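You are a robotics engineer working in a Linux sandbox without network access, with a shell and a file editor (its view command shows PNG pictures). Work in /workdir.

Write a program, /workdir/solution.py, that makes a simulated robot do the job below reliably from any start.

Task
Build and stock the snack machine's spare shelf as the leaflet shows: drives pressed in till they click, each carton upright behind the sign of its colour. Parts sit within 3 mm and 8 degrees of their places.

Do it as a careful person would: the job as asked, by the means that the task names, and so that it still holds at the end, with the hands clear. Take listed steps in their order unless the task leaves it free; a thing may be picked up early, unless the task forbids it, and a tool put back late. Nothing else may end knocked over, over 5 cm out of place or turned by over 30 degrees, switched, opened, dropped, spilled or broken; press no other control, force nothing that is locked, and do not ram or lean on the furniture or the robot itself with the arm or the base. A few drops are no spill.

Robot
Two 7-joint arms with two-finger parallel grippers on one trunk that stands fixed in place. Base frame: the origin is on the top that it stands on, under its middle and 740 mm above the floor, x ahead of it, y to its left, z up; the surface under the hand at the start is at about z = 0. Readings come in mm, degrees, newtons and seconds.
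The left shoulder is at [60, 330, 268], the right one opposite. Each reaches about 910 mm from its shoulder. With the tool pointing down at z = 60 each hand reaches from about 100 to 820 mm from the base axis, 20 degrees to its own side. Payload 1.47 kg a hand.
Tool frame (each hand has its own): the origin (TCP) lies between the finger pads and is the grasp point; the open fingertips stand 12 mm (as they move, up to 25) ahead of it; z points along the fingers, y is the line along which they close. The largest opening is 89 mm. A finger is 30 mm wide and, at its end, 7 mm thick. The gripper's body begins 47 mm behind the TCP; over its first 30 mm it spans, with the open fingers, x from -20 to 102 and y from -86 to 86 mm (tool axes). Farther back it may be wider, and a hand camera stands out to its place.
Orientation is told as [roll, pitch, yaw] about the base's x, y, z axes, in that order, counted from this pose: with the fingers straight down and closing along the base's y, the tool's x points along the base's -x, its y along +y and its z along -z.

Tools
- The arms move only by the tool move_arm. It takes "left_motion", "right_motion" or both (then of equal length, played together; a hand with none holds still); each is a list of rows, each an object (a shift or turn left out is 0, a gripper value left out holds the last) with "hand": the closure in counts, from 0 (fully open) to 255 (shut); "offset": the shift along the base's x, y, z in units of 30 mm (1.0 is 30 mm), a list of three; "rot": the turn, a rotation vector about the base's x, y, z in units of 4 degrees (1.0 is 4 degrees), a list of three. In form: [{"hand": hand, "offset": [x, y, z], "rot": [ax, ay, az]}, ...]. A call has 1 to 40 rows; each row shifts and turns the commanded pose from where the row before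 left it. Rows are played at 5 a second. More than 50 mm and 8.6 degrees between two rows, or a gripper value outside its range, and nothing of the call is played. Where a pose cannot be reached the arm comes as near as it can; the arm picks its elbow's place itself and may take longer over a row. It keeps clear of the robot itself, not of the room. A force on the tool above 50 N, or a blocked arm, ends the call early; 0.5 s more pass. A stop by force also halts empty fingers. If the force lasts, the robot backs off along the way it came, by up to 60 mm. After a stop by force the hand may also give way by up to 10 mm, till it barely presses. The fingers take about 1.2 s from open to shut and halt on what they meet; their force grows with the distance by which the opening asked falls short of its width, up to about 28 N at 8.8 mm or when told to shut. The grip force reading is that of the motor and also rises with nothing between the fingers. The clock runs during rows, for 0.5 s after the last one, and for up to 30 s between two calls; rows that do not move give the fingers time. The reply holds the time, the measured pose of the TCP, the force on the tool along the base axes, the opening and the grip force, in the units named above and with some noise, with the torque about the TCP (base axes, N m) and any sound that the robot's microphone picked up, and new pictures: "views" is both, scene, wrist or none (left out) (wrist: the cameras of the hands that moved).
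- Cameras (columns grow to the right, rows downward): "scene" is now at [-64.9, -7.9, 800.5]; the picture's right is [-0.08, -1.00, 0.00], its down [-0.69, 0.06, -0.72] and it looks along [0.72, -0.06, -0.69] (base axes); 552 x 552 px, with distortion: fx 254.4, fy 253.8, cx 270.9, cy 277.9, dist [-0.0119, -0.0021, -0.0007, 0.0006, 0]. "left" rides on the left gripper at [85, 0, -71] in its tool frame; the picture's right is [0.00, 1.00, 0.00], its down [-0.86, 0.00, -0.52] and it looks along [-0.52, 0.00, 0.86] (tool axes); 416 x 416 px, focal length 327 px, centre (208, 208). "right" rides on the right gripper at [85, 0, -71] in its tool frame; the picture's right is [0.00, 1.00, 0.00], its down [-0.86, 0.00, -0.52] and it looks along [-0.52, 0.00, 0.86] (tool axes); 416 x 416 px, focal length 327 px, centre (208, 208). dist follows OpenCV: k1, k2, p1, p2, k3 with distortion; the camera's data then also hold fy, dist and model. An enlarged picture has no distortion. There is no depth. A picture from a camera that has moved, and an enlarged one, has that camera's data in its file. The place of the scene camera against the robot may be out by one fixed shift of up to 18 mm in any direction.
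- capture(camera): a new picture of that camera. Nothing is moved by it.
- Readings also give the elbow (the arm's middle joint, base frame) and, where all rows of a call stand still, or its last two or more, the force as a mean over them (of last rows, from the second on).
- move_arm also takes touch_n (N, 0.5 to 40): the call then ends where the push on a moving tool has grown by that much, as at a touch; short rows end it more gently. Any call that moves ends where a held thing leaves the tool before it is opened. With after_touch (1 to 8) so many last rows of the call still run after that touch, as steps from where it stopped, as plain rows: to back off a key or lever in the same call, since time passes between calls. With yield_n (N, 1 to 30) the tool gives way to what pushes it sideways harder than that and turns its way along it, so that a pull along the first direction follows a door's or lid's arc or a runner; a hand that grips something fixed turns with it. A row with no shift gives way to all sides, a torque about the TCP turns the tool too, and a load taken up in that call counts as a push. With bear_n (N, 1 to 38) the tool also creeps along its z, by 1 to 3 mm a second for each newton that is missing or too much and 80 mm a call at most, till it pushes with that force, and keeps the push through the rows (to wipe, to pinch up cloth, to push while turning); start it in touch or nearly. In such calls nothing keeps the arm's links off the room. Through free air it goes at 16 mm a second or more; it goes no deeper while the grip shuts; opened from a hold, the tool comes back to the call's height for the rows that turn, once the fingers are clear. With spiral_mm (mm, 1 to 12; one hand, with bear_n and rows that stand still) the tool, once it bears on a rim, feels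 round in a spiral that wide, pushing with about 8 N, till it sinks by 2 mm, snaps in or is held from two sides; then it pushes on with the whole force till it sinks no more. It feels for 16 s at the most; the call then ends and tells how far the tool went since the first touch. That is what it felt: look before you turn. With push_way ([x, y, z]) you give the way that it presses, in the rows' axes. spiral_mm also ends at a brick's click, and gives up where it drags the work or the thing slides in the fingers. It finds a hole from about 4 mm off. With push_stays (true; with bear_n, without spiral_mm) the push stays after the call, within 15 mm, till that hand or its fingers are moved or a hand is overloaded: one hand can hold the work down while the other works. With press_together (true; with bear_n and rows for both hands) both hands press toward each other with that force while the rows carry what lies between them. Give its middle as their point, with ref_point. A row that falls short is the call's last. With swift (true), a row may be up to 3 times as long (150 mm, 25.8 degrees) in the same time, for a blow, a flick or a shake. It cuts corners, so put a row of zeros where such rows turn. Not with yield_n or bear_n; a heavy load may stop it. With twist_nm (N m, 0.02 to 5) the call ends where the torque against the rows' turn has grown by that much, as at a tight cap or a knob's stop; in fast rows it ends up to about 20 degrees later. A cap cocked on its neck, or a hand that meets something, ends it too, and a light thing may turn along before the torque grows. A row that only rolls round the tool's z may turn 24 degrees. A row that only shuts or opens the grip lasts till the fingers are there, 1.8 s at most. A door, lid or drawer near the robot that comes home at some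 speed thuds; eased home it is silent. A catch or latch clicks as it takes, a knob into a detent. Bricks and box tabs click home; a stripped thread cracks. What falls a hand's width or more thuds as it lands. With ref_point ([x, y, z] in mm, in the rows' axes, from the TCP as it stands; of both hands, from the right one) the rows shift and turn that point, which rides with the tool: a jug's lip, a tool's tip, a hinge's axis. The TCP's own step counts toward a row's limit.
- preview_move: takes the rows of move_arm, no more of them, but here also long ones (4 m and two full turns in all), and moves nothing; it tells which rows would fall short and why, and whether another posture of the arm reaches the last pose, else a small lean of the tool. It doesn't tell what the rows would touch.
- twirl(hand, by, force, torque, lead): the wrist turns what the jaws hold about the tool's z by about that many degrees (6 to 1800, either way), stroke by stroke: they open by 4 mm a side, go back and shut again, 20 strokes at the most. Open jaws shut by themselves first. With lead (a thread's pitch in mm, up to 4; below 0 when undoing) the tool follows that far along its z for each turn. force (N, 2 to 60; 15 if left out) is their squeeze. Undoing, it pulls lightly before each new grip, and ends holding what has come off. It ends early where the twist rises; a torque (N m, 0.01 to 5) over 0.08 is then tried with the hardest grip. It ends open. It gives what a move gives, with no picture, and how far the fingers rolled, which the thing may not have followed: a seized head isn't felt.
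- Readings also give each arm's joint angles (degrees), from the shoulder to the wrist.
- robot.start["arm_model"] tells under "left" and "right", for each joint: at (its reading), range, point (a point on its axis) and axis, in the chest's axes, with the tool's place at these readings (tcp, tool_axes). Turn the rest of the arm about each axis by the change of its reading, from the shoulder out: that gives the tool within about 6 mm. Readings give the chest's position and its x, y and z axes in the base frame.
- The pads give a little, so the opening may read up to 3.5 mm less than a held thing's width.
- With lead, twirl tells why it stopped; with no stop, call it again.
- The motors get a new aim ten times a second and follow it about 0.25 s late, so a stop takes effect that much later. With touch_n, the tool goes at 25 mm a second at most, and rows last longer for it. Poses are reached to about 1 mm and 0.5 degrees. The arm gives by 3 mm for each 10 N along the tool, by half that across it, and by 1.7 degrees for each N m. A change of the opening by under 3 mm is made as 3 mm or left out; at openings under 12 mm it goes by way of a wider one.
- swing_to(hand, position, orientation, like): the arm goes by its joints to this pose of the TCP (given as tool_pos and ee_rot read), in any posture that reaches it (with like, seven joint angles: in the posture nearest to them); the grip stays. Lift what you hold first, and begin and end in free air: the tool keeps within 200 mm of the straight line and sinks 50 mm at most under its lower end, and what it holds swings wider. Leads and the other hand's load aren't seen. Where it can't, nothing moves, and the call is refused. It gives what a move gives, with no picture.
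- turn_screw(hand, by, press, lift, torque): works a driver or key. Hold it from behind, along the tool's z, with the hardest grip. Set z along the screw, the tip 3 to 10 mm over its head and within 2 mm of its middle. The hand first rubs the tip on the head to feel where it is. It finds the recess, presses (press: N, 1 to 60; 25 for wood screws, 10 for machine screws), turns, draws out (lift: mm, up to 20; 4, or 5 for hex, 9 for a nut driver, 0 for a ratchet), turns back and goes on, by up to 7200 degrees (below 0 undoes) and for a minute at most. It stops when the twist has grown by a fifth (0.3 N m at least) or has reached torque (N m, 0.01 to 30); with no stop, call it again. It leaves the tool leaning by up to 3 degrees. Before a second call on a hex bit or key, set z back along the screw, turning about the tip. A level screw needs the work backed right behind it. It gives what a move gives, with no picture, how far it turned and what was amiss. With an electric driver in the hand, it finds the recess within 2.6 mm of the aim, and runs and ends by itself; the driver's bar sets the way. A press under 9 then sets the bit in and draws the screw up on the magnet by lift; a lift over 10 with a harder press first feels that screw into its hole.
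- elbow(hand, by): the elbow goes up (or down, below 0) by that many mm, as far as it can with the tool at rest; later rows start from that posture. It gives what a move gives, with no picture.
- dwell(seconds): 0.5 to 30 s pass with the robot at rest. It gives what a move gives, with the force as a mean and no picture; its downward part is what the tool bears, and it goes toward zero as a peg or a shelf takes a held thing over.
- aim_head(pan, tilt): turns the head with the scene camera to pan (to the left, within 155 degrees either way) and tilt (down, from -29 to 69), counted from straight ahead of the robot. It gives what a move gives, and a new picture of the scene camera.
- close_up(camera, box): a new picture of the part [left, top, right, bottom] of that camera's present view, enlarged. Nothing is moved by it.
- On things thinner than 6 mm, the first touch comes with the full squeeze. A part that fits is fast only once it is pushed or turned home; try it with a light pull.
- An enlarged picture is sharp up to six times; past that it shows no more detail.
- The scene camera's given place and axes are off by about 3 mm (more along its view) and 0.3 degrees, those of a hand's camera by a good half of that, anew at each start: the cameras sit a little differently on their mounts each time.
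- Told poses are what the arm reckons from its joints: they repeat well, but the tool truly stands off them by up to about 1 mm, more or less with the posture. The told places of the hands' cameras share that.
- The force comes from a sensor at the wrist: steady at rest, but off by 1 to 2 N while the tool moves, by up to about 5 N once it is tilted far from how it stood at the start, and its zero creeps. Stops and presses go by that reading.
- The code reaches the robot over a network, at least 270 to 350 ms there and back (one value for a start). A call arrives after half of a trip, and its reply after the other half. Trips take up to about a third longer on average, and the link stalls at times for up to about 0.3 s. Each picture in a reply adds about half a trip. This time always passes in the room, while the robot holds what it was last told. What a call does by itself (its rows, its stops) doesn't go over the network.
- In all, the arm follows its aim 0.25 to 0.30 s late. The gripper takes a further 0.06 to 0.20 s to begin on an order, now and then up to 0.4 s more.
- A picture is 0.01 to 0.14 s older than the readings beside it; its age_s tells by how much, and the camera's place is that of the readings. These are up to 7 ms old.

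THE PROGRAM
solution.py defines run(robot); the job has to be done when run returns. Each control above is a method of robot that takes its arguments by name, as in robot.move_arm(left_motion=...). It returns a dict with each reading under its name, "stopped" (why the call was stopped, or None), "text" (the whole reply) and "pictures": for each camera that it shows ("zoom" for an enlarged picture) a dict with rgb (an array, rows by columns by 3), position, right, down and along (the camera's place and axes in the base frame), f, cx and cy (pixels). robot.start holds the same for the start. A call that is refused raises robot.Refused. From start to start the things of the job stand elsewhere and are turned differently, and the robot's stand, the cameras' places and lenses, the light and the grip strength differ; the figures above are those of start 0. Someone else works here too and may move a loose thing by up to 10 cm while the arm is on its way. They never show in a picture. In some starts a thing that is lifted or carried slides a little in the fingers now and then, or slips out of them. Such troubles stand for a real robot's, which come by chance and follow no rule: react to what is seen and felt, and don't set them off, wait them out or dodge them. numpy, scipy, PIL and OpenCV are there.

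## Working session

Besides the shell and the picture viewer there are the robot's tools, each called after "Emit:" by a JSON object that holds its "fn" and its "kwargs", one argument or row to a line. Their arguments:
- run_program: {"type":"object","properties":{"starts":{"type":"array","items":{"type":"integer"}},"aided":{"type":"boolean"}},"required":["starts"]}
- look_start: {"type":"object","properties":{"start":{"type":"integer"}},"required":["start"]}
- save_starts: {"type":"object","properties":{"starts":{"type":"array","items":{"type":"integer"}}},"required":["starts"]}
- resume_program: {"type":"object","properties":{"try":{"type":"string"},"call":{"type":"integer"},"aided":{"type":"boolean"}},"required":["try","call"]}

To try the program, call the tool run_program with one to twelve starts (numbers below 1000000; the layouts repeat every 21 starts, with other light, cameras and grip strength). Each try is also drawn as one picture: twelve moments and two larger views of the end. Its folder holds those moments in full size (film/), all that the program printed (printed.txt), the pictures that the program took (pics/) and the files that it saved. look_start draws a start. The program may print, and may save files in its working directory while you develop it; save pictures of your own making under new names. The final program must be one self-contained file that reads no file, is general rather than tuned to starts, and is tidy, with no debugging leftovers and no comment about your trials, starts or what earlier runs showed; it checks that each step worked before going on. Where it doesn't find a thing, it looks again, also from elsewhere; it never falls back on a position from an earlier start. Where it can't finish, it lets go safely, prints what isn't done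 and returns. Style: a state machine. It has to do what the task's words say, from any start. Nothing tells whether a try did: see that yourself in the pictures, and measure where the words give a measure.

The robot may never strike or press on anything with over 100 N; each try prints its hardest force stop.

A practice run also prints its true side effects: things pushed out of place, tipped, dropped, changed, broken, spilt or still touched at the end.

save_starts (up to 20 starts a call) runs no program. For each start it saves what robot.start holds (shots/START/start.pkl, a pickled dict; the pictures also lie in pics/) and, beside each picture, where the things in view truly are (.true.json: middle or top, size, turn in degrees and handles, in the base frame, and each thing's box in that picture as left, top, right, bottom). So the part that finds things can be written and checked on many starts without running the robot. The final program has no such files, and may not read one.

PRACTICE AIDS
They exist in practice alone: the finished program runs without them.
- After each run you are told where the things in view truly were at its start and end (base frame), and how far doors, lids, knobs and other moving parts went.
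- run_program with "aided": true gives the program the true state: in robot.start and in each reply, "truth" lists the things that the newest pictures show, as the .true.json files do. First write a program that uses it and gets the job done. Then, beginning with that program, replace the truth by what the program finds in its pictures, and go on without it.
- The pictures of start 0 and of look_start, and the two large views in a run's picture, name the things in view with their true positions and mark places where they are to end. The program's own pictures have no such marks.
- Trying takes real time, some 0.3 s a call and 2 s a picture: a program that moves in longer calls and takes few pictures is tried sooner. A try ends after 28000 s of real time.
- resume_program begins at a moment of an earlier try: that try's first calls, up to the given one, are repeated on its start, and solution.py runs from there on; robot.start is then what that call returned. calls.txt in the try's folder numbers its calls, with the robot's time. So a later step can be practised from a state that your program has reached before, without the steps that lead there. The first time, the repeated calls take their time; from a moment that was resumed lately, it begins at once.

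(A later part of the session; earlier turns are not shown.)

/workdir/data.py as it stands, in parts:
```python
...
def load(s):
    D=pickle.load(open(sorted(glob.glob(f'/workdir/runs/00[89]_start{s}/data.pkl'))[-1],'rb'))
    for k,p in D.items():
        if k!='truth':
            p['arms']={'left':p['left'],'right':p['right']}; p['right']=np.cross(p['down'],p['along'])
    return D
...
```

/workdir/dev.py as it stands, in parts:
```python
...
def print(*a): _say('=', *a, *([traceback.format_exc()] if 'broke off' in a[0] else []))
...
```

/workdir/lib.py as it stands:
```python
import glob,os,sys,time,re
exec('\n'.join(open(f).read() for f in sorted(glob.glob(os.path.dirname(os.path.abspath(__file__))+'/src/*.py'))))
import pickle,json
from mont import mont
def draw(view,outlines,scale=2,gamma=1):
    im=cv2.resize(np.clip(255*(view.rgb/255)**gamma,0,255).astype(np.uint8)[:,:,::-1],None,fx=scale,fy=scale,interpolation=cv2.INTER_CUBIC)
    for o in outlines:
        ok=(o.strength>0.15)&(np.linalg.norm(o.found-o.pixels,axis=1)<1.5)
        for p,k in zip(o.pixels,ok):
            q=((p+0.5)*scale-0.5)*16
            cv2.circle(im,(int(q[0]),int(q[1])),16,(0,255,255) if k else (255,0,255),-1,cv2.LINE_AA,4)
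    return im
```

```bash
cd /workdir; cat src/c_things.py; python3 - <<'E'
import pickle,numpy as np
A=pickle.load(open('lean.pkl','rb'))
print(len(A))
for kind in ('divider','guard','sign'):
    up=[a for a in A if a[2]==kind and (a[3]<3 or a[3]>170)]
    print(kind,len(up))
    for fav in (0,0.03,0.06):
        n=0;L=[]
        for a in up:
            r=a[7]; b=max(range(3),key=lambda k:r[k][0]+(fav if k==0 else 0))
            if abs(r[b][1])>2.8 and r[b][0]>0.55: L.append((a[0],a[1],a[3],a[4],b,[round(x[0],2) for x in r],[round(float(x[1]),1) for x in r]))
        print(' fav',fav,len(L))
        if fav==0.03:
            for l in L: print('   ',l)
    le=[a for a in A if a[2]==kind and 3<=a[3]<30]
    print(' leaning',len(le))
    for a in le:
        r=a[7]; print('   ',a[0],a[1],a[3],a[4],a[5],[round(x[0],2) for x in r],[round(float(x[1]),1) for x in r])
E
```

```text
# ---------------------------------------------------------------- the things of the job

LANE_PITCH = 85.1
LANES = (-LANE_PITCH, 0.0, LANE_PITCH)
LANE_COLOURS = ("red", "green", "blue")
TOP, SEAT, TRAY_TOP = 6.0, 6.6, 8.0  # heights of the deck's floor, of what stands on it and of both trays

# Places in the deck's frame: x runs from left to right as seen from the front, y to the back.
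PLACES = {"drive": [flat(x, 64.2, SEAT, 0) for x in LANES],
          "pusher": [flat(x, -2.3, SEAT, 0) for x in LANES],
          "divider": [flat(k * LANE_PITCH, 13.1, SEAT, 90) for k in (-1.5, -0.5, 0.5, 1.5)],
          "guard": [flat(0, -63.1, SEAT, 0)],
          "sign": [flat(x, -88.2, SEAT, 0) for x in LANES],
          "carton": [flat(x, -40.0, SEAT, 0) for x in LANES]}
BUILD_ORDER = ("drive", "pusher", "divider", "guard", "sign", "carton")

# Slots of the rack tray, in its own frame.
RACKS = {"divider": [flat(-70, y, TRAY_TOP, 0) for y in (90, 30, -30, -90)],
         "guard": [flat(50, 0, TRAY_TOP, 90)],
         "sign": [flat(110, y, TRAY_TOP, 90) for y in (85, 0, -85)]}


# The leaflet's sheet in the frame of its stand: x to the reader's right, y up the sheet.
BOARD = frame((0, 0, 4), np.column_stack([Y, turn(Y, -30) @ Z, turn(Y, -30) @ X]))
PLAN_PANEL = ((75, 205), (10, 90))  # the part of the sheet that shows the finished shelf from above


def deck_shape():
    pieces = [("plate", box((-137.5, 137.5), (-95, 95), (3.5, TOP)))]
    walls = socket(0, -63.1, (251.4, 5.2), 2.5, TOP, 9, 1.5)
    for x in LANES:
        walls += socket(x, 64.2, (45.3, 31.3), 3, TOP, 8, 1.5) + socket(x, -88.2, (52.2, 4.8), 2.6, TOP, 10, 1.5)
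        peg = np.vstack([block((x, 2, 11.2), (12, 20, 10.4)), block((x, 2, 19), (7, 15, 0))[::2]])
        pieces += [("black", peg), ("black", box((x - 5, x + 5), (-56, 45), (TOP, TOP + 0.2)))]
    for place in PLACES["divider"]:
        walls += socket(place[0, 3], 13.1, (4.2, 131.6), 2.5, TOP, 11, 1.5)
    return Shape(pieces + [("rim", wall) for wall in walls])


def rack_tray_shape():
    pieces = [box((-150, 150), (-135, 135), (0, TRAY_TOP))]
    for kind, inner in (("divider", (134, 7)), ("guard", (254, 8)), ("sign", (54, 7))):
        for slot in RACKS[kind]:
            pieces += [apply(slot, wall) for wall in socket(0, 0, inner, 2, 0, 8, 0.1)]
    return Shape([("wood", points) for points in pieces])


def drive_shape():
    ring = [(11.6 * math.cos(a), 11.6 * math.sin(a), z) for a in np.arange(12) * math.pi / 6 for z in (34, 39)]
    return Shape([("black", box((-22, 22), (-15, 15), (0, 34), bevel=1.1)), ("gear", ring)])


def pusher_shape():
    rib = [(x, y, z) for x in (-1.5, 1.5) for y, z in ((-15.2, 17.3), (16.5, 17.3), (-15.2, 44))]
    return Shape([("orange", box((-28, 28), (-20, -15.2), (0.2, 62.2), bevel=1.1)),
                  ("orange", box((-11.6, 11.6), (-15.2, 20), (0, 17.3))), ("orange", rib)])


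def divider_shape():
    arc = [(53 + 12 * math.cos(a), 36 + 12 * math.sin(a)) for a in np.linspace(0, math.pi / 2, 4)]
    return Shape([("steel", [(side * x, y, z) for side in (-1, 1) for y in (-1.5, 1.5) for x, z in arc + [(65, 0)]])])


def leaflet_shape():
    board = apply(BOARD, box((-210, 210), (0, 297), (-3, 0)))
    ribs = [[(x, y + side, z) for side in (-2, 2) for x, z in ((-10, 3), (-180, 3), (-120, 195))] for y in (-128, 128)]
    return Shape([("stand", box((-195, -4), (-210, 210), (0, 3))), ("stand", ribs[0]), ("stand", ribs[1]), ("paper", board)])


def gap_to_sheet(leaflet, points):
    if leaflet.pose is None:
        return math.inf
    local = apply(inverse(leaflet.pose @ BOARD), points)
    return np.linalg.norm(local - np.clip(local, (-210, 0, -3), (210, 297, 0)), axis=1).min()


def slab(material, length, thickness, height):
    return Shape([(material, block((0, 0, height / 2), (length, thickness, height)))])


TABLE = Body(Shape([("table", box((-150, 702), (-750, 750), (-20, 0)))]), np.eye(4), "table")
WORKTOP = np.array([(200, -680), (705, 680)])  # corners of the area in which things are looked for
DECK = deck_shape()
LEAFLET = leaflet_shape()
RACK_TRAY = rack_tray_shape()
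PLAIN_TRAY = Shape([("wood", box((-150, 150), (-135, 135), (0, TRAY_TOP)))])

UPRIGHT, ON_FRONT, ON_BACK = np.eye(3), turn(X, 90), turn(X, -90)
ON_SIDES, UPSIDE_DOWN = [turn(Y, 90), turn(Y, -90)], turn(X, 180)


class Kind:
    """A sort of part. Its frame has the origin in the middle of its underside and -y to the front.

    Each of its `faces` is a pair of flats to pinch: (axis across them, ranges of the box between them, dislike).
    `rests` are the ways it can lie, and `rim` is how far it has to sink to reach its place. `marks` are the
    ranges of x and z in which its front and back are printed white; they tell its top from its bottom.
    """

    def __init__(self, name, shapes, faces, rests, rim, marks=(), reversible=True):
        self.name, self.shapes, self.faces, self.rests, self.rim, self.marks = name, shapes, faces, rests, rim, marks
        self.flips = [np.eye(4), flat(0, 0, 0, 180)] if reversible else [np.eye(4)]
        self.shape, self.thin = next(iter(shapes.values())), name in RACKS
        self.handed = self.thin or name == "pusher"  # whether it has room for two hands at once


def flats(shape, *dislikes):
    """The pairs of faces of a shape's first piece, across x, y and z."""
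    ranges = np.column_stack([shape.piece_low[0], shape.piece_high[0]])
    return [(axis, ranges, dislike) for axis, dislike in enumerate(dislikes) if dislike is not None]


DRIVE, PUSHER, DIVIDER, GUARD = drive_shape(), pusher_shape(), divider_shape(), slab("white", 250, 3.8, 34)
SIGNS = {colour: slab(colour, 50, 3, 28) for colour in LANE_COLOURS}
CARTONS = {colour: slab(colour, 65.8, 29.6, 95) for colour in LANE_COLOURS}
KINDS = {kind.name: kind for kind in (
    Kind("drive", {"black": DRIVE}, flats(DRIVE, 0.2, 0) + [(2, np.array([(-9, 9), (-9, 9), (0, 39)]), 1)],
         [UPRIGHT, ON_FRONT, ON_SIDES[0], UPSIDE_DOWN], rim=8),
    Kind("pusher", {"orange": PUSHER}, flats(PUSHER, 1.5, 0) + [(0, np.array([(-11.6, 11.6), (-15, 20), (0, 17.3)]), 0.5)],
         [UPRIGHT, ON_FRONT, turn(X, -129), turn(X, -24.5) @ ON_SIDES[0], turn(X, -24.5) @ ON_SIDES[1]],
         rim=13, reversible=False),
    Kind("divider", {"steel": DIVIDER}, flats(DIVIDER, None, 0), [UPRIGHT, ON_FRONT], rim=11),
    Kind("guard", {"white": GUARD}, flats(GUARD, None, 0), [UPRIGHT, ON_FRONT], rim=9),
    Kind("sign", SIGNS, flats(SIGNS["red"], None, 0), [UPRIGHT, ON_FRONT], rim=10, marks=[((-21, 21), (16, 21))]),
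    Kind("carton", CARTONS, flats(CARTONS["red"], 1, 0), [UPRIGHT, ON_FRONT, ON_SIDES[0]], rim=62,
         marks=[((-9, 9), (20, 28)), ((-24, 24), (75, 82))]))}


class Part(Body):
    """A part of the kit. Its pose is None while it is not known where it is."""

    def __init__(self, kind, colour, pose=None):
        super().__init__(kind.shapes[colour], pose, f"{colour} {kind.name}" if len(kind.shapes) > 1 else kind.name)
        self.kind, self.colour = kind, colour
        self.place = None  # its place in the deck's frame, once it is fitted
        self.last_seen = None
        self.latched = False  # whether a drive was heard to click

    def lose(self):
        self.last_seen, self.pose, self.place = self.centre * (1, 1, 0) + 25 * Z, None, None


# ---------------------------------------------------------------- the gripper

WIDEST = 88.8
CAMERA_PLACE, CAMERA_ALONG = np.array([85.0, 0, -71]), np.array([-0.5168, 0, 0.8561])
FINGERTIPS = Shape([("finger", points * (1, side, 1)) for side in (-1, 1) for points in (
    box((-13.75, 14), (44.35, 47), (-20, 10.75)), box((-14, 15), (46.4, 52.4), (-20, 11.45)))])  # fully open
HAND = Shape([("finger", points) for points in (  # palm, plug, camera, bracket and wrist, with a little to spare
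    np.vstack([box((-25, 33), (-52, 52), (-45, -46)), box((-41, 41), (-48, 48), (-150, -130))]),
    box((-63, -30), (-20, 20), (-128, -76)),
    box((71, 115), (-17, 17), (-105, -61)),
    np.vstack([box((35, 40), (-10, 10), (-134, -113)), box((80, 85), (-10, 10), (-104, -84))]),
    box((-50, 50), (-50, 50), (-250, -150), bevel=12))])


def tip_length(width):
    """How far the fingertips stand ahead of the TCP at this opening."""
    return math.sqrt(54 ** 2 - (width / 2 - 9.4) ** 2) - 28.8


@functools.cache
def finger_shape(width):
    """The fingers with their links at this opening, in the tool's frame."""
    half, tip = width / 2, tip_length(width)
    knuckle = [np.interp(width, (0, 30, 59, 89), values) for values in ((49, 63, 74, 83), (-38, -44, -52, -66))]
    joint = box((-14, 14), (half + 2, half + 18), (tip - 53, tip - 39))
    pieces = [box((-15, 15), (half, half + 8), (tip - 39, tip)),
              box((-11, 11), (half + 8, half + 13), (tip - 39, tip - 11)),
              np.vstack([joint, box((-14, 14), (9, 22), (-60, -48))]),
              np.vstack([joint, box((-8, 8), (knuckle[0] - 10, knuckle[0] + 1), (knuckle[1] - 14, knuckle[1] + 2))])]
    return Shape([("finger", points * (1, side, 1)) for side in (-1, 1) for points in pieces])


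@functools.cache
def limb_shape(length):
    return Shape([("unknown", box((-58, 58), (-58, 58), (-58, length + 58), bevel=30))])


@functools.cache
def gripper_points(width, opening):
    """Points of the whole gripper as its fingers move between these two openings."""
    return np.vstack([finger_shape(width).skin, finger_shape(opening).skin, HAND.skin])


@functools.cache
def gripper_corners(width):
    """A few of the gripper's outermost points: enough to rule out most poses that it can't take."""
    return np.vstack([np.vstack([corners[:8] for corners in finger_shape(width).corners[::4]]),
                      np.vstack([corners[8:] for corners in finger_shape(width).corners[3::4]]),
                      HAND.corners[0], HAND.corners[2]])
313
divider 139
 fav 0 26
 fav 0.03 12
    ('023_start65', 213, 0, 2, 0, [np.float64(0.99), np.float64(0.91), np.float64(0.23)], [-2.8, -3.2, 4.8])
    ('025_start93', 189, 0, 2, 1, [np.float64(0.85), np.float64(0.93), np.float64(0.19)], [-0.1, -3.5, 6.3])
    ('026_start91', 111, 0, 2, 2, [np.float64(0.88), np.float64(0.79), np.float64(0.92)], [1.0, -3.0, 4.3])
    ('026_start91', 126, 0, 2, 2, [np.float64(0.88), np.float64(0.52), np.float64(0.96)], [1.1, -4.2, 4.5])
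    ('026_start94', 387, 0, 2, 1, [np.float64(0.85), np.float64(0.94), np.float64(0.53)], [0.1, -3.5, 6.5])
    ('026_start94', 399, 0, 2, 1, [np.float64(0.88), np.float64(0.93), np.float64(0.49)], [0.1, -3.6, 6.4])
    ('026_start96', 111, 0, 2, 1, [np.float64(0.93), np.float64(0.97), np.float64(0.79)], [-0.3, -3.1, 3.3])
    ('026_start97', 102, 0, 2, 2, [np.float64(0.76), np.float64(0.68), np.float64(0.82)], [1.1, -1.5, 4.2])
    ('026_start98', 132, 0, 2, 0, [np.float64(0.88), np.float64(0.67), np.float64(0.28)], [-2.9, -6.3, 5.4])
    ('028_start105', 210, 0, 2, 1, [np.float64(0.93), np.float64(0.97), np.float64(0.42)], [-0.3, -3.6, 3.8])
    ('028_start116', 126, 0, 2, 0, [np.float64(0.95), np.float64(0.33), np.float64(0.94)], [2.9, -6.5, 2.9])
    ('028_start116', 183, 0, 2, 0, [np.float64(0.92), np.float64(0.28), np.float64(0.93)], [2.8, -6.4, 2.9])
 fav 0.06 7
 leaning 28
    023_start63 111 7 2 True [np.float64(0.93), np.float64(0.85), np.float64(0.95)] [-1.4, -4.0, 9.8]
    023_start63 200 7 2 True [np.float64(0.93), np.float64(0.85), np.float64(0.89)] [-1.1, -4.1, 9.9]
    023_start63 288 14 2 True [np.float64(0.95), np.float64(0.95), np.float64(0.92)] [-4.9, -5.4, 2.9]
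    023_start64 151 7 2 True [np.float64(0.56), np.float64(0.87), np.float64(0.31)] [-1.9, -5.5, 6.1]
    025_start88 328 7 2 True [np.float64(0.95), np.float64(0.89), np.float64(0.7)] [-2.9, -5.4, 3.2]
    025_start88 354 7 2 True [np.float64(0.97), np.float64(0.96), np.float64(0.69)] [-3.4, -5.5, 3.2]
    025_start89 110 7 2 True [np.float64(0.85), np.float64(0.96), np.float64(0.86)] [1.5, -4.7, 1.7]
    025_start89 128 7 2 True [np.float64(0.87), np.float64(0.96), np.float64(0.88)] [1.5, -4.7, 1.6]
    025_start89 182 7 2 True [np.float64(0.91), np.float64(0.96), np.float64(0.92)] [1.8, -4.5, 2.0]
    025_start89 199 7 2 True [np.float64(0.96), np.float64(0.98), np.float64(0.94)] [1.6, -4.5, 1.8]
    025_start99 112 7 3 True [np.float64(0.78), np.float64(0.97), np.float64(0.14)] [-0.5, -5.3, 4.6]
    025_start99 163 7 2 True [np.float64(0.91), np.float64(0.92), np.float64(0.27)] [-2.1, -5.3, 7.7]
    025_start99 287 7 2 True [np.float64(0.84), np.float64(0.93), np.float64(0.35)] [-2.1, -5.3, 7.6]
    025_start99 328 7 2 True [np.float64(0.94), np.float64(0.88), np.float64(0.34)] [-2.1, -5.3, 7.8]
    025_start99 349 7 2 True [np.float64(0.75), np.float64(0.92), np.float64(0.33)] [-2.3, -5.4, 7.5]
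    026_start91 124 7 2 True [np.float64(0.9), np.float64(0.51), np.float64(0.91)] [0.3, -3.8, 5.3]
    026_start91 192 7 2 True [np.float64(0.9), np.float64(0.5), np.float64(0.91)] [0.3, -3.9, 5.3]
    026_start97 70 7 3 True [np.float64(0.81), np.float64(0.95), np.float64(0.51)] [0.1, -5.2, 5.6]
    026_start97 85 7 2 True [np.float64(0.9), np.float64(0.84), np.float64(0.15)] [-2.0, -5.0, 4.5]
    026_start97 99 7 2 True [np.float64(0.85), np.float64(0.79), np.float64(0.1)] [-2.0, -5.0, 4.8]
    026_start97 164 7 2 True [np.float64(0.92), np.float64(0.89), np.float64(0.08)] [-1.9, -5.1, 7.0]
    028_start103 78 7 3 True [np.float64(0.67), np.float64(0.95), np.float64(0.23)] [0.5, -5.4, 9.1]
    028_start103 117 7 2 True [np.float64(0.9), np.float64(0.95), np.float64(0.14)] [-1.5, -6.1, 4.0]
    028_start103 155 7 2 True [np.float64(0.84), np.float64(0.94), np.float64(0.27)] [-1.6, -6.1, 9.8]
    028_start103 190 7 2 True [np.float64(0.88), np.float64(0.95), np.float64(0.15)] [-1.7, -6.3, 8.6]
    028_start116 216 7 2 True [np.float64(0.89), np.float64(0.98), np.float64(0.93)] [-1.3, -5.4, 2.5]
    028_start116 234 7 2 True [np.float64(0.89), np.float64(0.97), np.float64(0.9)] [-1.4, -5.5, 2.5]
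    028_start116 256 7 2 True [np.float64(0.9), np.float64(0.98), np.float64(0.89)] [-1.3, -5.4, 2.4]
guard 42
 fav 0 0
 fav 0.03 0
 fav 0.06 0
 leaning 10
    025_start86 170 9 2 True [np.float64(0.55), np.float64(0.31), np.float64(1.0)] [1.8, -2.4, 5.2]
    025_start86 192 9 2 True [np.float64(0.6), np.float64(0.31), np.float64(1.0)] [1.8, -2.5, 5.1]
    025_start99 165 9 2 True [np.float64(1.0), np.float64(0.18), np.float64(1.0)] [5.0, -3.2, 5.1]
    025_start99 290 10 2 False [np.float64(0.74), np.float64(0.28), np.float64(1.0)] [4.5, -3.0, 5.0]
    025_start99 291 10 2 True [np.float64(0.4), np.float64(0.16), np.float64(0.96)] [2.0, -3.5, 5.0]
    025_start99 331 9 2 True [np.float64(1.0), np.float64(0.39), np.float64(0.98)] [4.9, -2.8, 5.0]
    025_start99 352 9 2 False [np.float64(1.0), np.float64(0.52), np.float64(1.0)] [4.9, -3.1, 4.9]
    025_start99 353 9 2 True [np.float64(0.62), np.float64(0.24), np.float64(0.99)] [1.8, -4.6, 4.9]
    028_start105 170 9 2 False [np.float64(0.9), np.float64(0.91), np.float64(0.5)] [-4.8, -4.8, 2.7]
    028_start105 171 9 2 False [np.float64(0.19), np.float64(0.86), np.float64(0.03)] [-0.8, -4.7, 4.1]
sign 85
 fav 0 0
 fav 0.03 0
 fav 0.06 0
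 leaning 9
    025_start86 171 8 2 True [np.float64(0.1), np.float64(0.1), np.float64(1.0)] [-0.2, -3.8, 3.8]
    025_start86 172 8 2 True [np.float64(1.0), np.float64(0.2), np.float64(1.0)] [3.7, -3.4, 3.8]
    025_start86 193 8 2 True [np.float64(0.67), np.float64(0.1), np.float64(0.98)] [-2.9, -3.7, 3.8]
    025_start86 194 8 2 False [np.float64(0.18), np.float64(0.25), np.float64(1.0)] [-1.2, -3.5, 3.9]
    025_start86 195 8 2 True [np.float64(0.62), np.float64(0.58), np.float64(1.0)] [0.8, -5.1, 4.1]
    028_start105 174 8 2 True [np.float64(0.91), np.float64(0.1), np.float64(0.93)] [3.1, -3.5, 3.2]
    028_start105 214 8 2 False [np.float64(0.5), np.float64(0.51), np.float64(0.96)] [-0.3, -1.0, 3.1]
    028_start105 215 8 2 True [np.float64(0.76), np.float64(0.6), np.float64(0.97)] [0.1, -5.5, 3.2]
    028_start105 263 8 2 True [np.float64(0.73), np.float64(0.47), np.float64(0.92)] [-0.2, -0.8, 3.1]
```

```bash
cd /workdir; cat dev.py; cat ed.py; cat mk.sh; cat replay.py; cat ev.py
```

```text
# ---- development logging
import pickle, time, traceback
np.set_printoptions(suppress=True, precision=1, linewidth=200)
_J = []; _n = [0, 0]; _LOG = []; _REC = []; _TR = {}
def _say(*a): _LOG.append('[%.0f #%d] ' % (_J[0].cell.readings['time'], _n[0]) + ' '.join(map(str, a)))
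def _r(v): return np.round(np.asarray(v, float), 2).tolist()
_K = (1, 1, 1, 57, 57, 57)
_call = Cell.call
def _c(self, name, **k):
    r = _call(self, name, **k); _n[0] += 1; _n[1] += len(r.get('pictures') or {})
    hp = [l for l in r['text'].split('\n') if l.startswith('hardest press')]
    if hp and hp != _TR.get('hp'): _TR['hp'] = hp; _say('  ! PRESSED', name, hp[0][-8:], self.left.read('joint angles'), self.right.read('joint angles'))
    if self.leaflet.pose is not None and _J and _J[0].lanes:
        for a in self.arms:
            q = a.read('joint angles'); m = (q[0] - a.chain.least, min(a.room(q), gap_to_sheet(self.leaflet, a.chain.flank(q)))); o = _TR.get(a.side, (99, 999)); _TR[a.side] = np.minimum(m, o)
            if m[0] < min(-2, o[0]) or m[1] < min(55, o[1]): _say('  NEAR', a.side, np.array(m), q)
    if name == 'swing_to': _TR['swings'] = _TR.get('swings', 0) + 1
    if r.get('truth'): _TR['now'] = _TR.get('now', [])[-60:] + [(_n[0], t) for t in r['truth']]
    if r.get('stopped') and 'as was asked' not in str(r['stopped']) or r.get('heard'): _say('  !', name, str(r.get('stopped'))[:120], '|', r.get('heard'))
    return r
Cell.call = _c
def _true(p):
    c = [t for n, t in _TR.get('now', []) if n >= _n[0] - 2 and p.kind.name in t['name'] and (p.colour in t['name'] or len(p.kind.shapes) == 1)]
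    if not c: return ''
    t = min(c, key=lambda t: np.linalg.norm(t['centre'] - p.centre)); e = p.centre - t['centre']
    return f" | err {e @ p.pose[:3, :3]} tilt {t.get('tilt')} yaw {t.get('yaw')}" if np.linalg.norm(e) < 40 else ' | none near'
_vi = View.__init__
def _v(self, *a, **k): _vi(self, *a, **k); self.serial = _n[1]
View.__init__ = _v
_follow = Arm.follow
_DROP = {}; _P = dict(drive=.25, pusher=.5, divider=.2, guard=.3, sign=.3, carton=.3); _RNG = []; _LIMIT = 3200
_pinch = Job.pinch
def _p(self, arm, hold):
    if not _RNG: _RNG.append(np.random.default_rng(int(abs(self.cell.robot.start['left_tool_pos'][0] * 1000 + self.cell.robot.start['right_tool_pos'][1] * 10)) + 7))
    if self.part not in _DROP: _DROP[self.part] = int(_RNG[0].integers(4, 17) if _RNG[0].random() < .8 else _RNG[0].integers(17, 52)) if _RNG[0].random() < _P.get(self.part.kind.name, 0) else None
    ok = _pinch(self, arm, hold)
    if not ok: _say('  pinch failed', arm.width, hold.width)
    return ok
Job.pinch = _p
def _f(self, poses, opening=None, **k):
    if self.held and _DROP.get(self.held) is not None and 'views' not in k:
        i = _DROP[self.held]; _DROP[self.held] -= len(poses)
        if i < len(poses):
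            _DROP[self.held] = None; i = min(i, 36); rows = self.rows(poses[:i + 2]); rows[i]['hand'] = counts_for(self.width + 12)
            r = self.cell.call('move_arm', **{self.side + '_motion': rows + [{}] * 2}, **k); self.aim = self.pose
            if self.width > 1: self.move(self.cell.aloft(self, self.aim), opening=self.width + 12); self.set_opening(0)
            _say('  INJECTED drop', self.held.name, 'row', i, 'of', len(poses), self.held.centre); return dict(r, stopped='injected')
    r = _follow(self, poses, opening, **k)
    e = difference(self.pose, poses[-1], frame(poses[-1][:3, 3])) * _K
    if r['stopped'] and 'as was asked' in r['stopped']: _say('  touch', self.side, 'at', self.pose[:3, 3], 'short', e[:3], 'F', self.read('force'), 'T', _r(self.read('wrist_torque')))
    elif np.abs(e).max() > 2.5 and 'bear_n' not in k: _say('  SHORT', self.side, e, self.read('joint angles'), self.read('force'), [l for l in r['text'].split('\n') if not l.startswith(('left', 'right', 'chest', 'head', 'time'))])
    return r
Arm.follow = _f
def _state(c): return [(b.pose, getattr(b, 'place', None), getattr(b, 'last_seen', None)) for b in [c.deck, c.leaflet, c.tray, c.rack] + c.parts]
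def _vm(v): return (v.serial, v.told, v.camera.mount, v.camera.gain, v.f, v.middle, [('hand' if b.shape is HAND else -b.shape.high[2] + 58 if len(b.shape.corners) == 1 else next(w for w in range(90) if finger_shape(w) is b.shape), b.pose) for b in v.extra])
def _wrap(cls, name, show):
    f = getattr(cls, name)
    def g(self, *a, **k):
        vs = next((x for x in a if isinstance(x, list) and x and isinstance(x[0], View)), [])
        p = a[0].held if a and isinstance(a[0], Arm) else a[0] if a and isinstance(a[0], Part) else None
        _REC.append(dict(name=name, call=_n[0], views=[_vm(v) for v in vs], state=_state(self), part=self.parts.index(p) if p in self.parts else None,
                         tool=a[0].pose if a and isinstance(a[0], Arm) else None, more=[x for x in a if isinstance(x, np.ndarray)], truth=[t for n, t in _TR.get('now', []) if n >= _n[0] - 2]))
        i = len(_REC) - 1; pre = show(self, a, None, None); r = f(self, *a, **k); _say('  ', name, 'r%d' % i, show(self, a, r, pre)); return r
    setattr(cls, name, g)
_fit = fit; _last = []
def fit(*a, **k):
    r = _fit(*a, **k); _last[:] = [round(r, 2), a[0].pose]; return r
_fwd = Cell.fit_with_deck
def _w(self, part, *a):
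    r = _fwd(self, part, *a); _last[:] = [round(r, 2), part.pose, _true(part)]; return r
Cell.fit_with_deck = _w
_cal = calibrate
def calibrate(*a, **k):
    r = _cal(*a, **k); _say('   calibrate %.2f' % r, difference(a[0].mount, np.eye(4), np.eye(4)) * _K, a[3].pose[:2, 3]); return r
_wrap(Cell, 'sight_load', lambda s, a, r, pre: 0 if pre is None else
      f"{r:.2f} n{len(a[1])} grip {difference(a[0].grip, inverse(_J[0].carry.hold.tool), np.eye(4)) * _K} deck {s.deck.pose[:2, 3]} {yaw_of(s.deck.pose):.2f}{_last[2]}")
_wrap(Cell, 'follow_deck', lambda s, a, r, pre: 0 if pre is None else f"{r} {_last[0]} {s.deck.pose[:2, 3]} {yaw_of(s.deck.pose):.2f}")
_wrap(Cell, 'confirm', lambda s, a, r, pre: a[0].pose if pre is None else
      f"{a[0].name} {r} {_last[0]} {a[0].centre} moved {difference(_last[1], pre, frame(a[0].centre)) * _K}{_true(a[0])}")
_wrap(Cell, 'sits_right', lambda s, a, r, pre: 0 if pre is None else
      f"{a[0].name} {r} {_last[0]} off {difference(_last[1], a[0].pose, a[0].pose @ frame(a[0].shape.centre)) * _K}{_true(a[0])}")
_wrap(Cell, 'refresh', lambda s, a, r, pre: [p.pose is None for p in s.parts] if pre is None else
      'found ' + '; '.join(f"{p.name} {p.centre} {'' if p.pose[2, 2] > .99 else p.pose[2, :3].round(2).tolist()}" for p, m in zip(s.parts, pre) if m and p.pose is not None)
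      + ' | missing ' + ','.join(p.name for p in s.parts if p.pose is None))
_ft = Cell.follow_trays
def _ftr(self):
    b = [t.pose for t in self.trays]; s = self.trays_seen; _ft(self)
    _say('   trays', *[difference(n, o, frame(t.centre))[[0, 1, 5]] * (1, 1, 57) for t, o, n in zip(self.trays, s, self.trays_seen)], 'MOVED' if any(t.pose is not p for t, p in zip(self.trays, b)) else '')
Cell.follow_trays = _ftr
_print = print
def print(*a): _say('=', *a, *([traceback.format_exc()] if 'broke off' in a[0] else []))
def _save():
    open('log.txt', 'w').write('\n'.join(_LOG) + '\n'); pickle.dump(_REC, open('rec.pkl', 'wb'))
def _run(self):
    _J.append(self); state = State.SURVEY; seen = collections.Counter()
    try:
      while state is not State.DONE:
        t = time.process_time(); nxt = self.step(state); c = self.carry; extra = ''; seen[state.name] += 1
        if nxt is State.APPROACH:
            extra = f"{self.part.name} {self.part.centre} {c.arm.side} to {'place' if c.final else 'relay' if c.relay else 'stage'} {c.target[:3, 3]} cost {c.cost:.1f} w{c.hold.width} open {c.take_opening}/{c.leave_opening} tilt {tilt_of(self.part.pose @ c.hold.tool):.0f}/{tilt_of(c.target @ c.hold.tool):.0f} tcp {c.hold.tool[:3, 3]}"
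        if nxt is State.NUDGE: extra = f'{self.part.name} {self.part.centre} {self.push.arm.side} by {self.push.shift}'
        if state in (State.INSERT, State.PRESS) and c.arm.held:
            extra = f"off seat {c.arm.pose[:3, 3] - (self.goal() @ inverse(c.arm.grip))[:3, 3]} F {c.arm.read('force')}"
        if state in (State.GRASP, State.CARRY_OVER, State.HAND_OVER): extra = f"width {c.arm.width} F {c.arm.read('force')} grip {c.arm.read('grasp_force')}"
        _say(state.name, '>', nxt.name, extra, 'cpu %.0f' % (time.process_time() - t))
        state = nxt
        if self.cell.readings['time'] > _LIMIT: _say('= DEV TIME LIMIT'); break
    except Exception: _say('= CRASH', traceback.format_exc()); _print(traceback.format_exc()[-600:])
    _save(); _print([l for l in _LOG if '] = ' in l][-1], {k: v for k, v in seen.items() if k in ('SEARCH', 'GRASP', 'PUT_BACK', 'LOST', 'NUDGE', 'LET_GO')}, _TR.get('left'), _TR.get('right'), _TR.get('swings'), _TR.get('hp', ''))
Job.run = _run
def sub(f,a,b,n=1):
    s=open('/workdir/'+('src/' if f[1]=='_' else '')+f).read(); assert s.count(a)>=1,(f,a); open('/workdir/'+('src/' if f[1]=='_' else '')+f,'w').write(s.replace(a,b) if n==0 else s.replace(a,b,n))
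def between(f,a,b,new):
    """replace from the start of a up to (not including) b"""
    p='/workdir/'+('src/' if f[1]=='_' else '')+f; s=open(p).read(); i=s.index(a); j=s.index(b,i+1) if b else len(s); open(p,'w').write(s[:i]+new+s[j:])
#!/bin/bash
cat src/*.py $1 > solution.py
from lib import *
np.set_printoptions(suppress=True,precision=1,linewidth=200)
_K=(1,1,1,57,57,57)
class _R: pass
def recs(run): return pickle.load(open(f'/workdir/runs/{run}/rec.pkl','rb'))
def replay(run,i,R=None):
    r=(R or recs(run))[i]
    files=sorted(glob.glob(f'/workdir/runs/{run}/pics/*.png'),key=lambda f:int(os.path.basename(f).split('_')[0]))[2:]
    rb=_R(); rb.start=pickle.load(open('/workdir/shots/1/start.pkl','rb')); c=Cell(rb)
    for b,(pose,place,*more) in zip([c.deck,c.leaflet,c.tray,c.rack]+c.parts,r['state']):
        b.pose=pose
        if isinstance(b,Part): b.place=place; b.last_seen=(more or [None])[0]
    vs=[]
    for serial,told,mount,gain,f,mid,extra in r['views']:
        cam=Camera(); cam.mount=mount; cam.gain=gain if run>'014' else np.ones(3,np.float32)*.85
        vs.append(View(dict(rgb=cv2.imread(files[serial])[:,:,::-1],f=f,cx=mid[0]+.5,cy=mid[1]+.5),cam,told,[Body(HAND if w=='hand' else limb_shape(-w) if w<0 else finger_shape(w),p) for w,p in extra],c.trays))
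    return c,(None if r['part'] is None else c.parts[r['part']]),vs,r
def show(c,bodies,vs,size=560,span=2.5):
    return [cv2.resize(draw(v,[Outline(v,b,c.scenery(),3).search(span) for b in bodies],2,.8),(size,size),interpolation=cv2.INTER_AREA) for v in vs]
import sys,re,glob
for f in sorted(glob.glob(f'runs/{sys.argv[1]}*/log.txt'),key=lambda f:int(re.search(r'start(\d+)',f)[1])):
    out=[]; cur=''
    for l in open(f):
        m=re.match(r'\[(\d+) #(\d+)\] +(.*)',l)
        if not m: continue
        t,s=m[1],m[3]; e=None
        if m2:=re.match(r'CHOOSE > APPROACH (.*?) \[.*to (\w+)',s):
            cur=m2[1].replace(' ','')[-7:]; 
            e='\x00'+cur+('' if m2[2]=='place' else '/'+m2[2])
        elif 'INJECTED' in s: e='inj'
        elif 'held thing left' in s and s.startswith('!'): e='SLIP'+t
        elif 'PRESSED' in s: e='ARMPRESS'+t
        elif s.startswith('!') and 'snap' not in s and 'thud' not in s: e='STOP'+t
        elif 'pop' in s and s.startswith('!'): e='POP'+t
        elif s.startswith('APPROACH > CHOOSE'): e='noconf'+t
        elif s.startswith('GRASP > CHOOSE'): e='nograsp'+t
        elif s.startswith('GRASP > LOST'): e='liftlost'+t
        elif s.startswith('INSERT > ALIGN'): e='miss'
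        elif re.match(r'(INSERT|ALIGN|HAND_OVER) > LOST',s): e=s.split()[0].lower()+'lost'+t
        elif '> PUT_BACK' in s: e='back'+t
        elif s.startswith('sits_right') and 'False' in s: e='sits?'+t
        elif s.startswith('SEARCH >'): e='S'
        elif s.startswith('CHOOSE > CHOOSE'): e='noplan'
        elif s.startswith('SHORT') and 'stopped' not in s: e='short'+t
        elif 'is in its place' in s and 'not done' not in s: e='ok'
        elif s.startswith('SURVEY > SURVEY') or s.startswith('READ_LEAFLET > READ'): e='RESURVEY'
        elif 'PRESS_HOME >' in s: e='presshome'
        elif s.startswith('NUDGE >'): e='NUDGE'+t
        elif 'broke off' in s: e='BROKE'+t
        elif 'MOVED' in s: e='TRAYMOVED'+t
        elif s.startswith('NEAR'): e='NEAR'+t
        elif 'CRASH' in s or 'LIMIT' in s: e='CRASH'
        if e: out.append(e)
    txt=' '.join(out); txt=re.sub(r'\x00\w+ ok ?(?=\x00|$)','.',txt); txt=re.sub(r'(\w+ )\1+',lambda m:m[1].strip()+'*%d '%(len(m[0])//len(m[1])),txt).replace('\x00','| ')
    print(f.split('/')[1][4:],txt[:int(sys.argv[2]) if len(sys.argv)>2 else 420])
```

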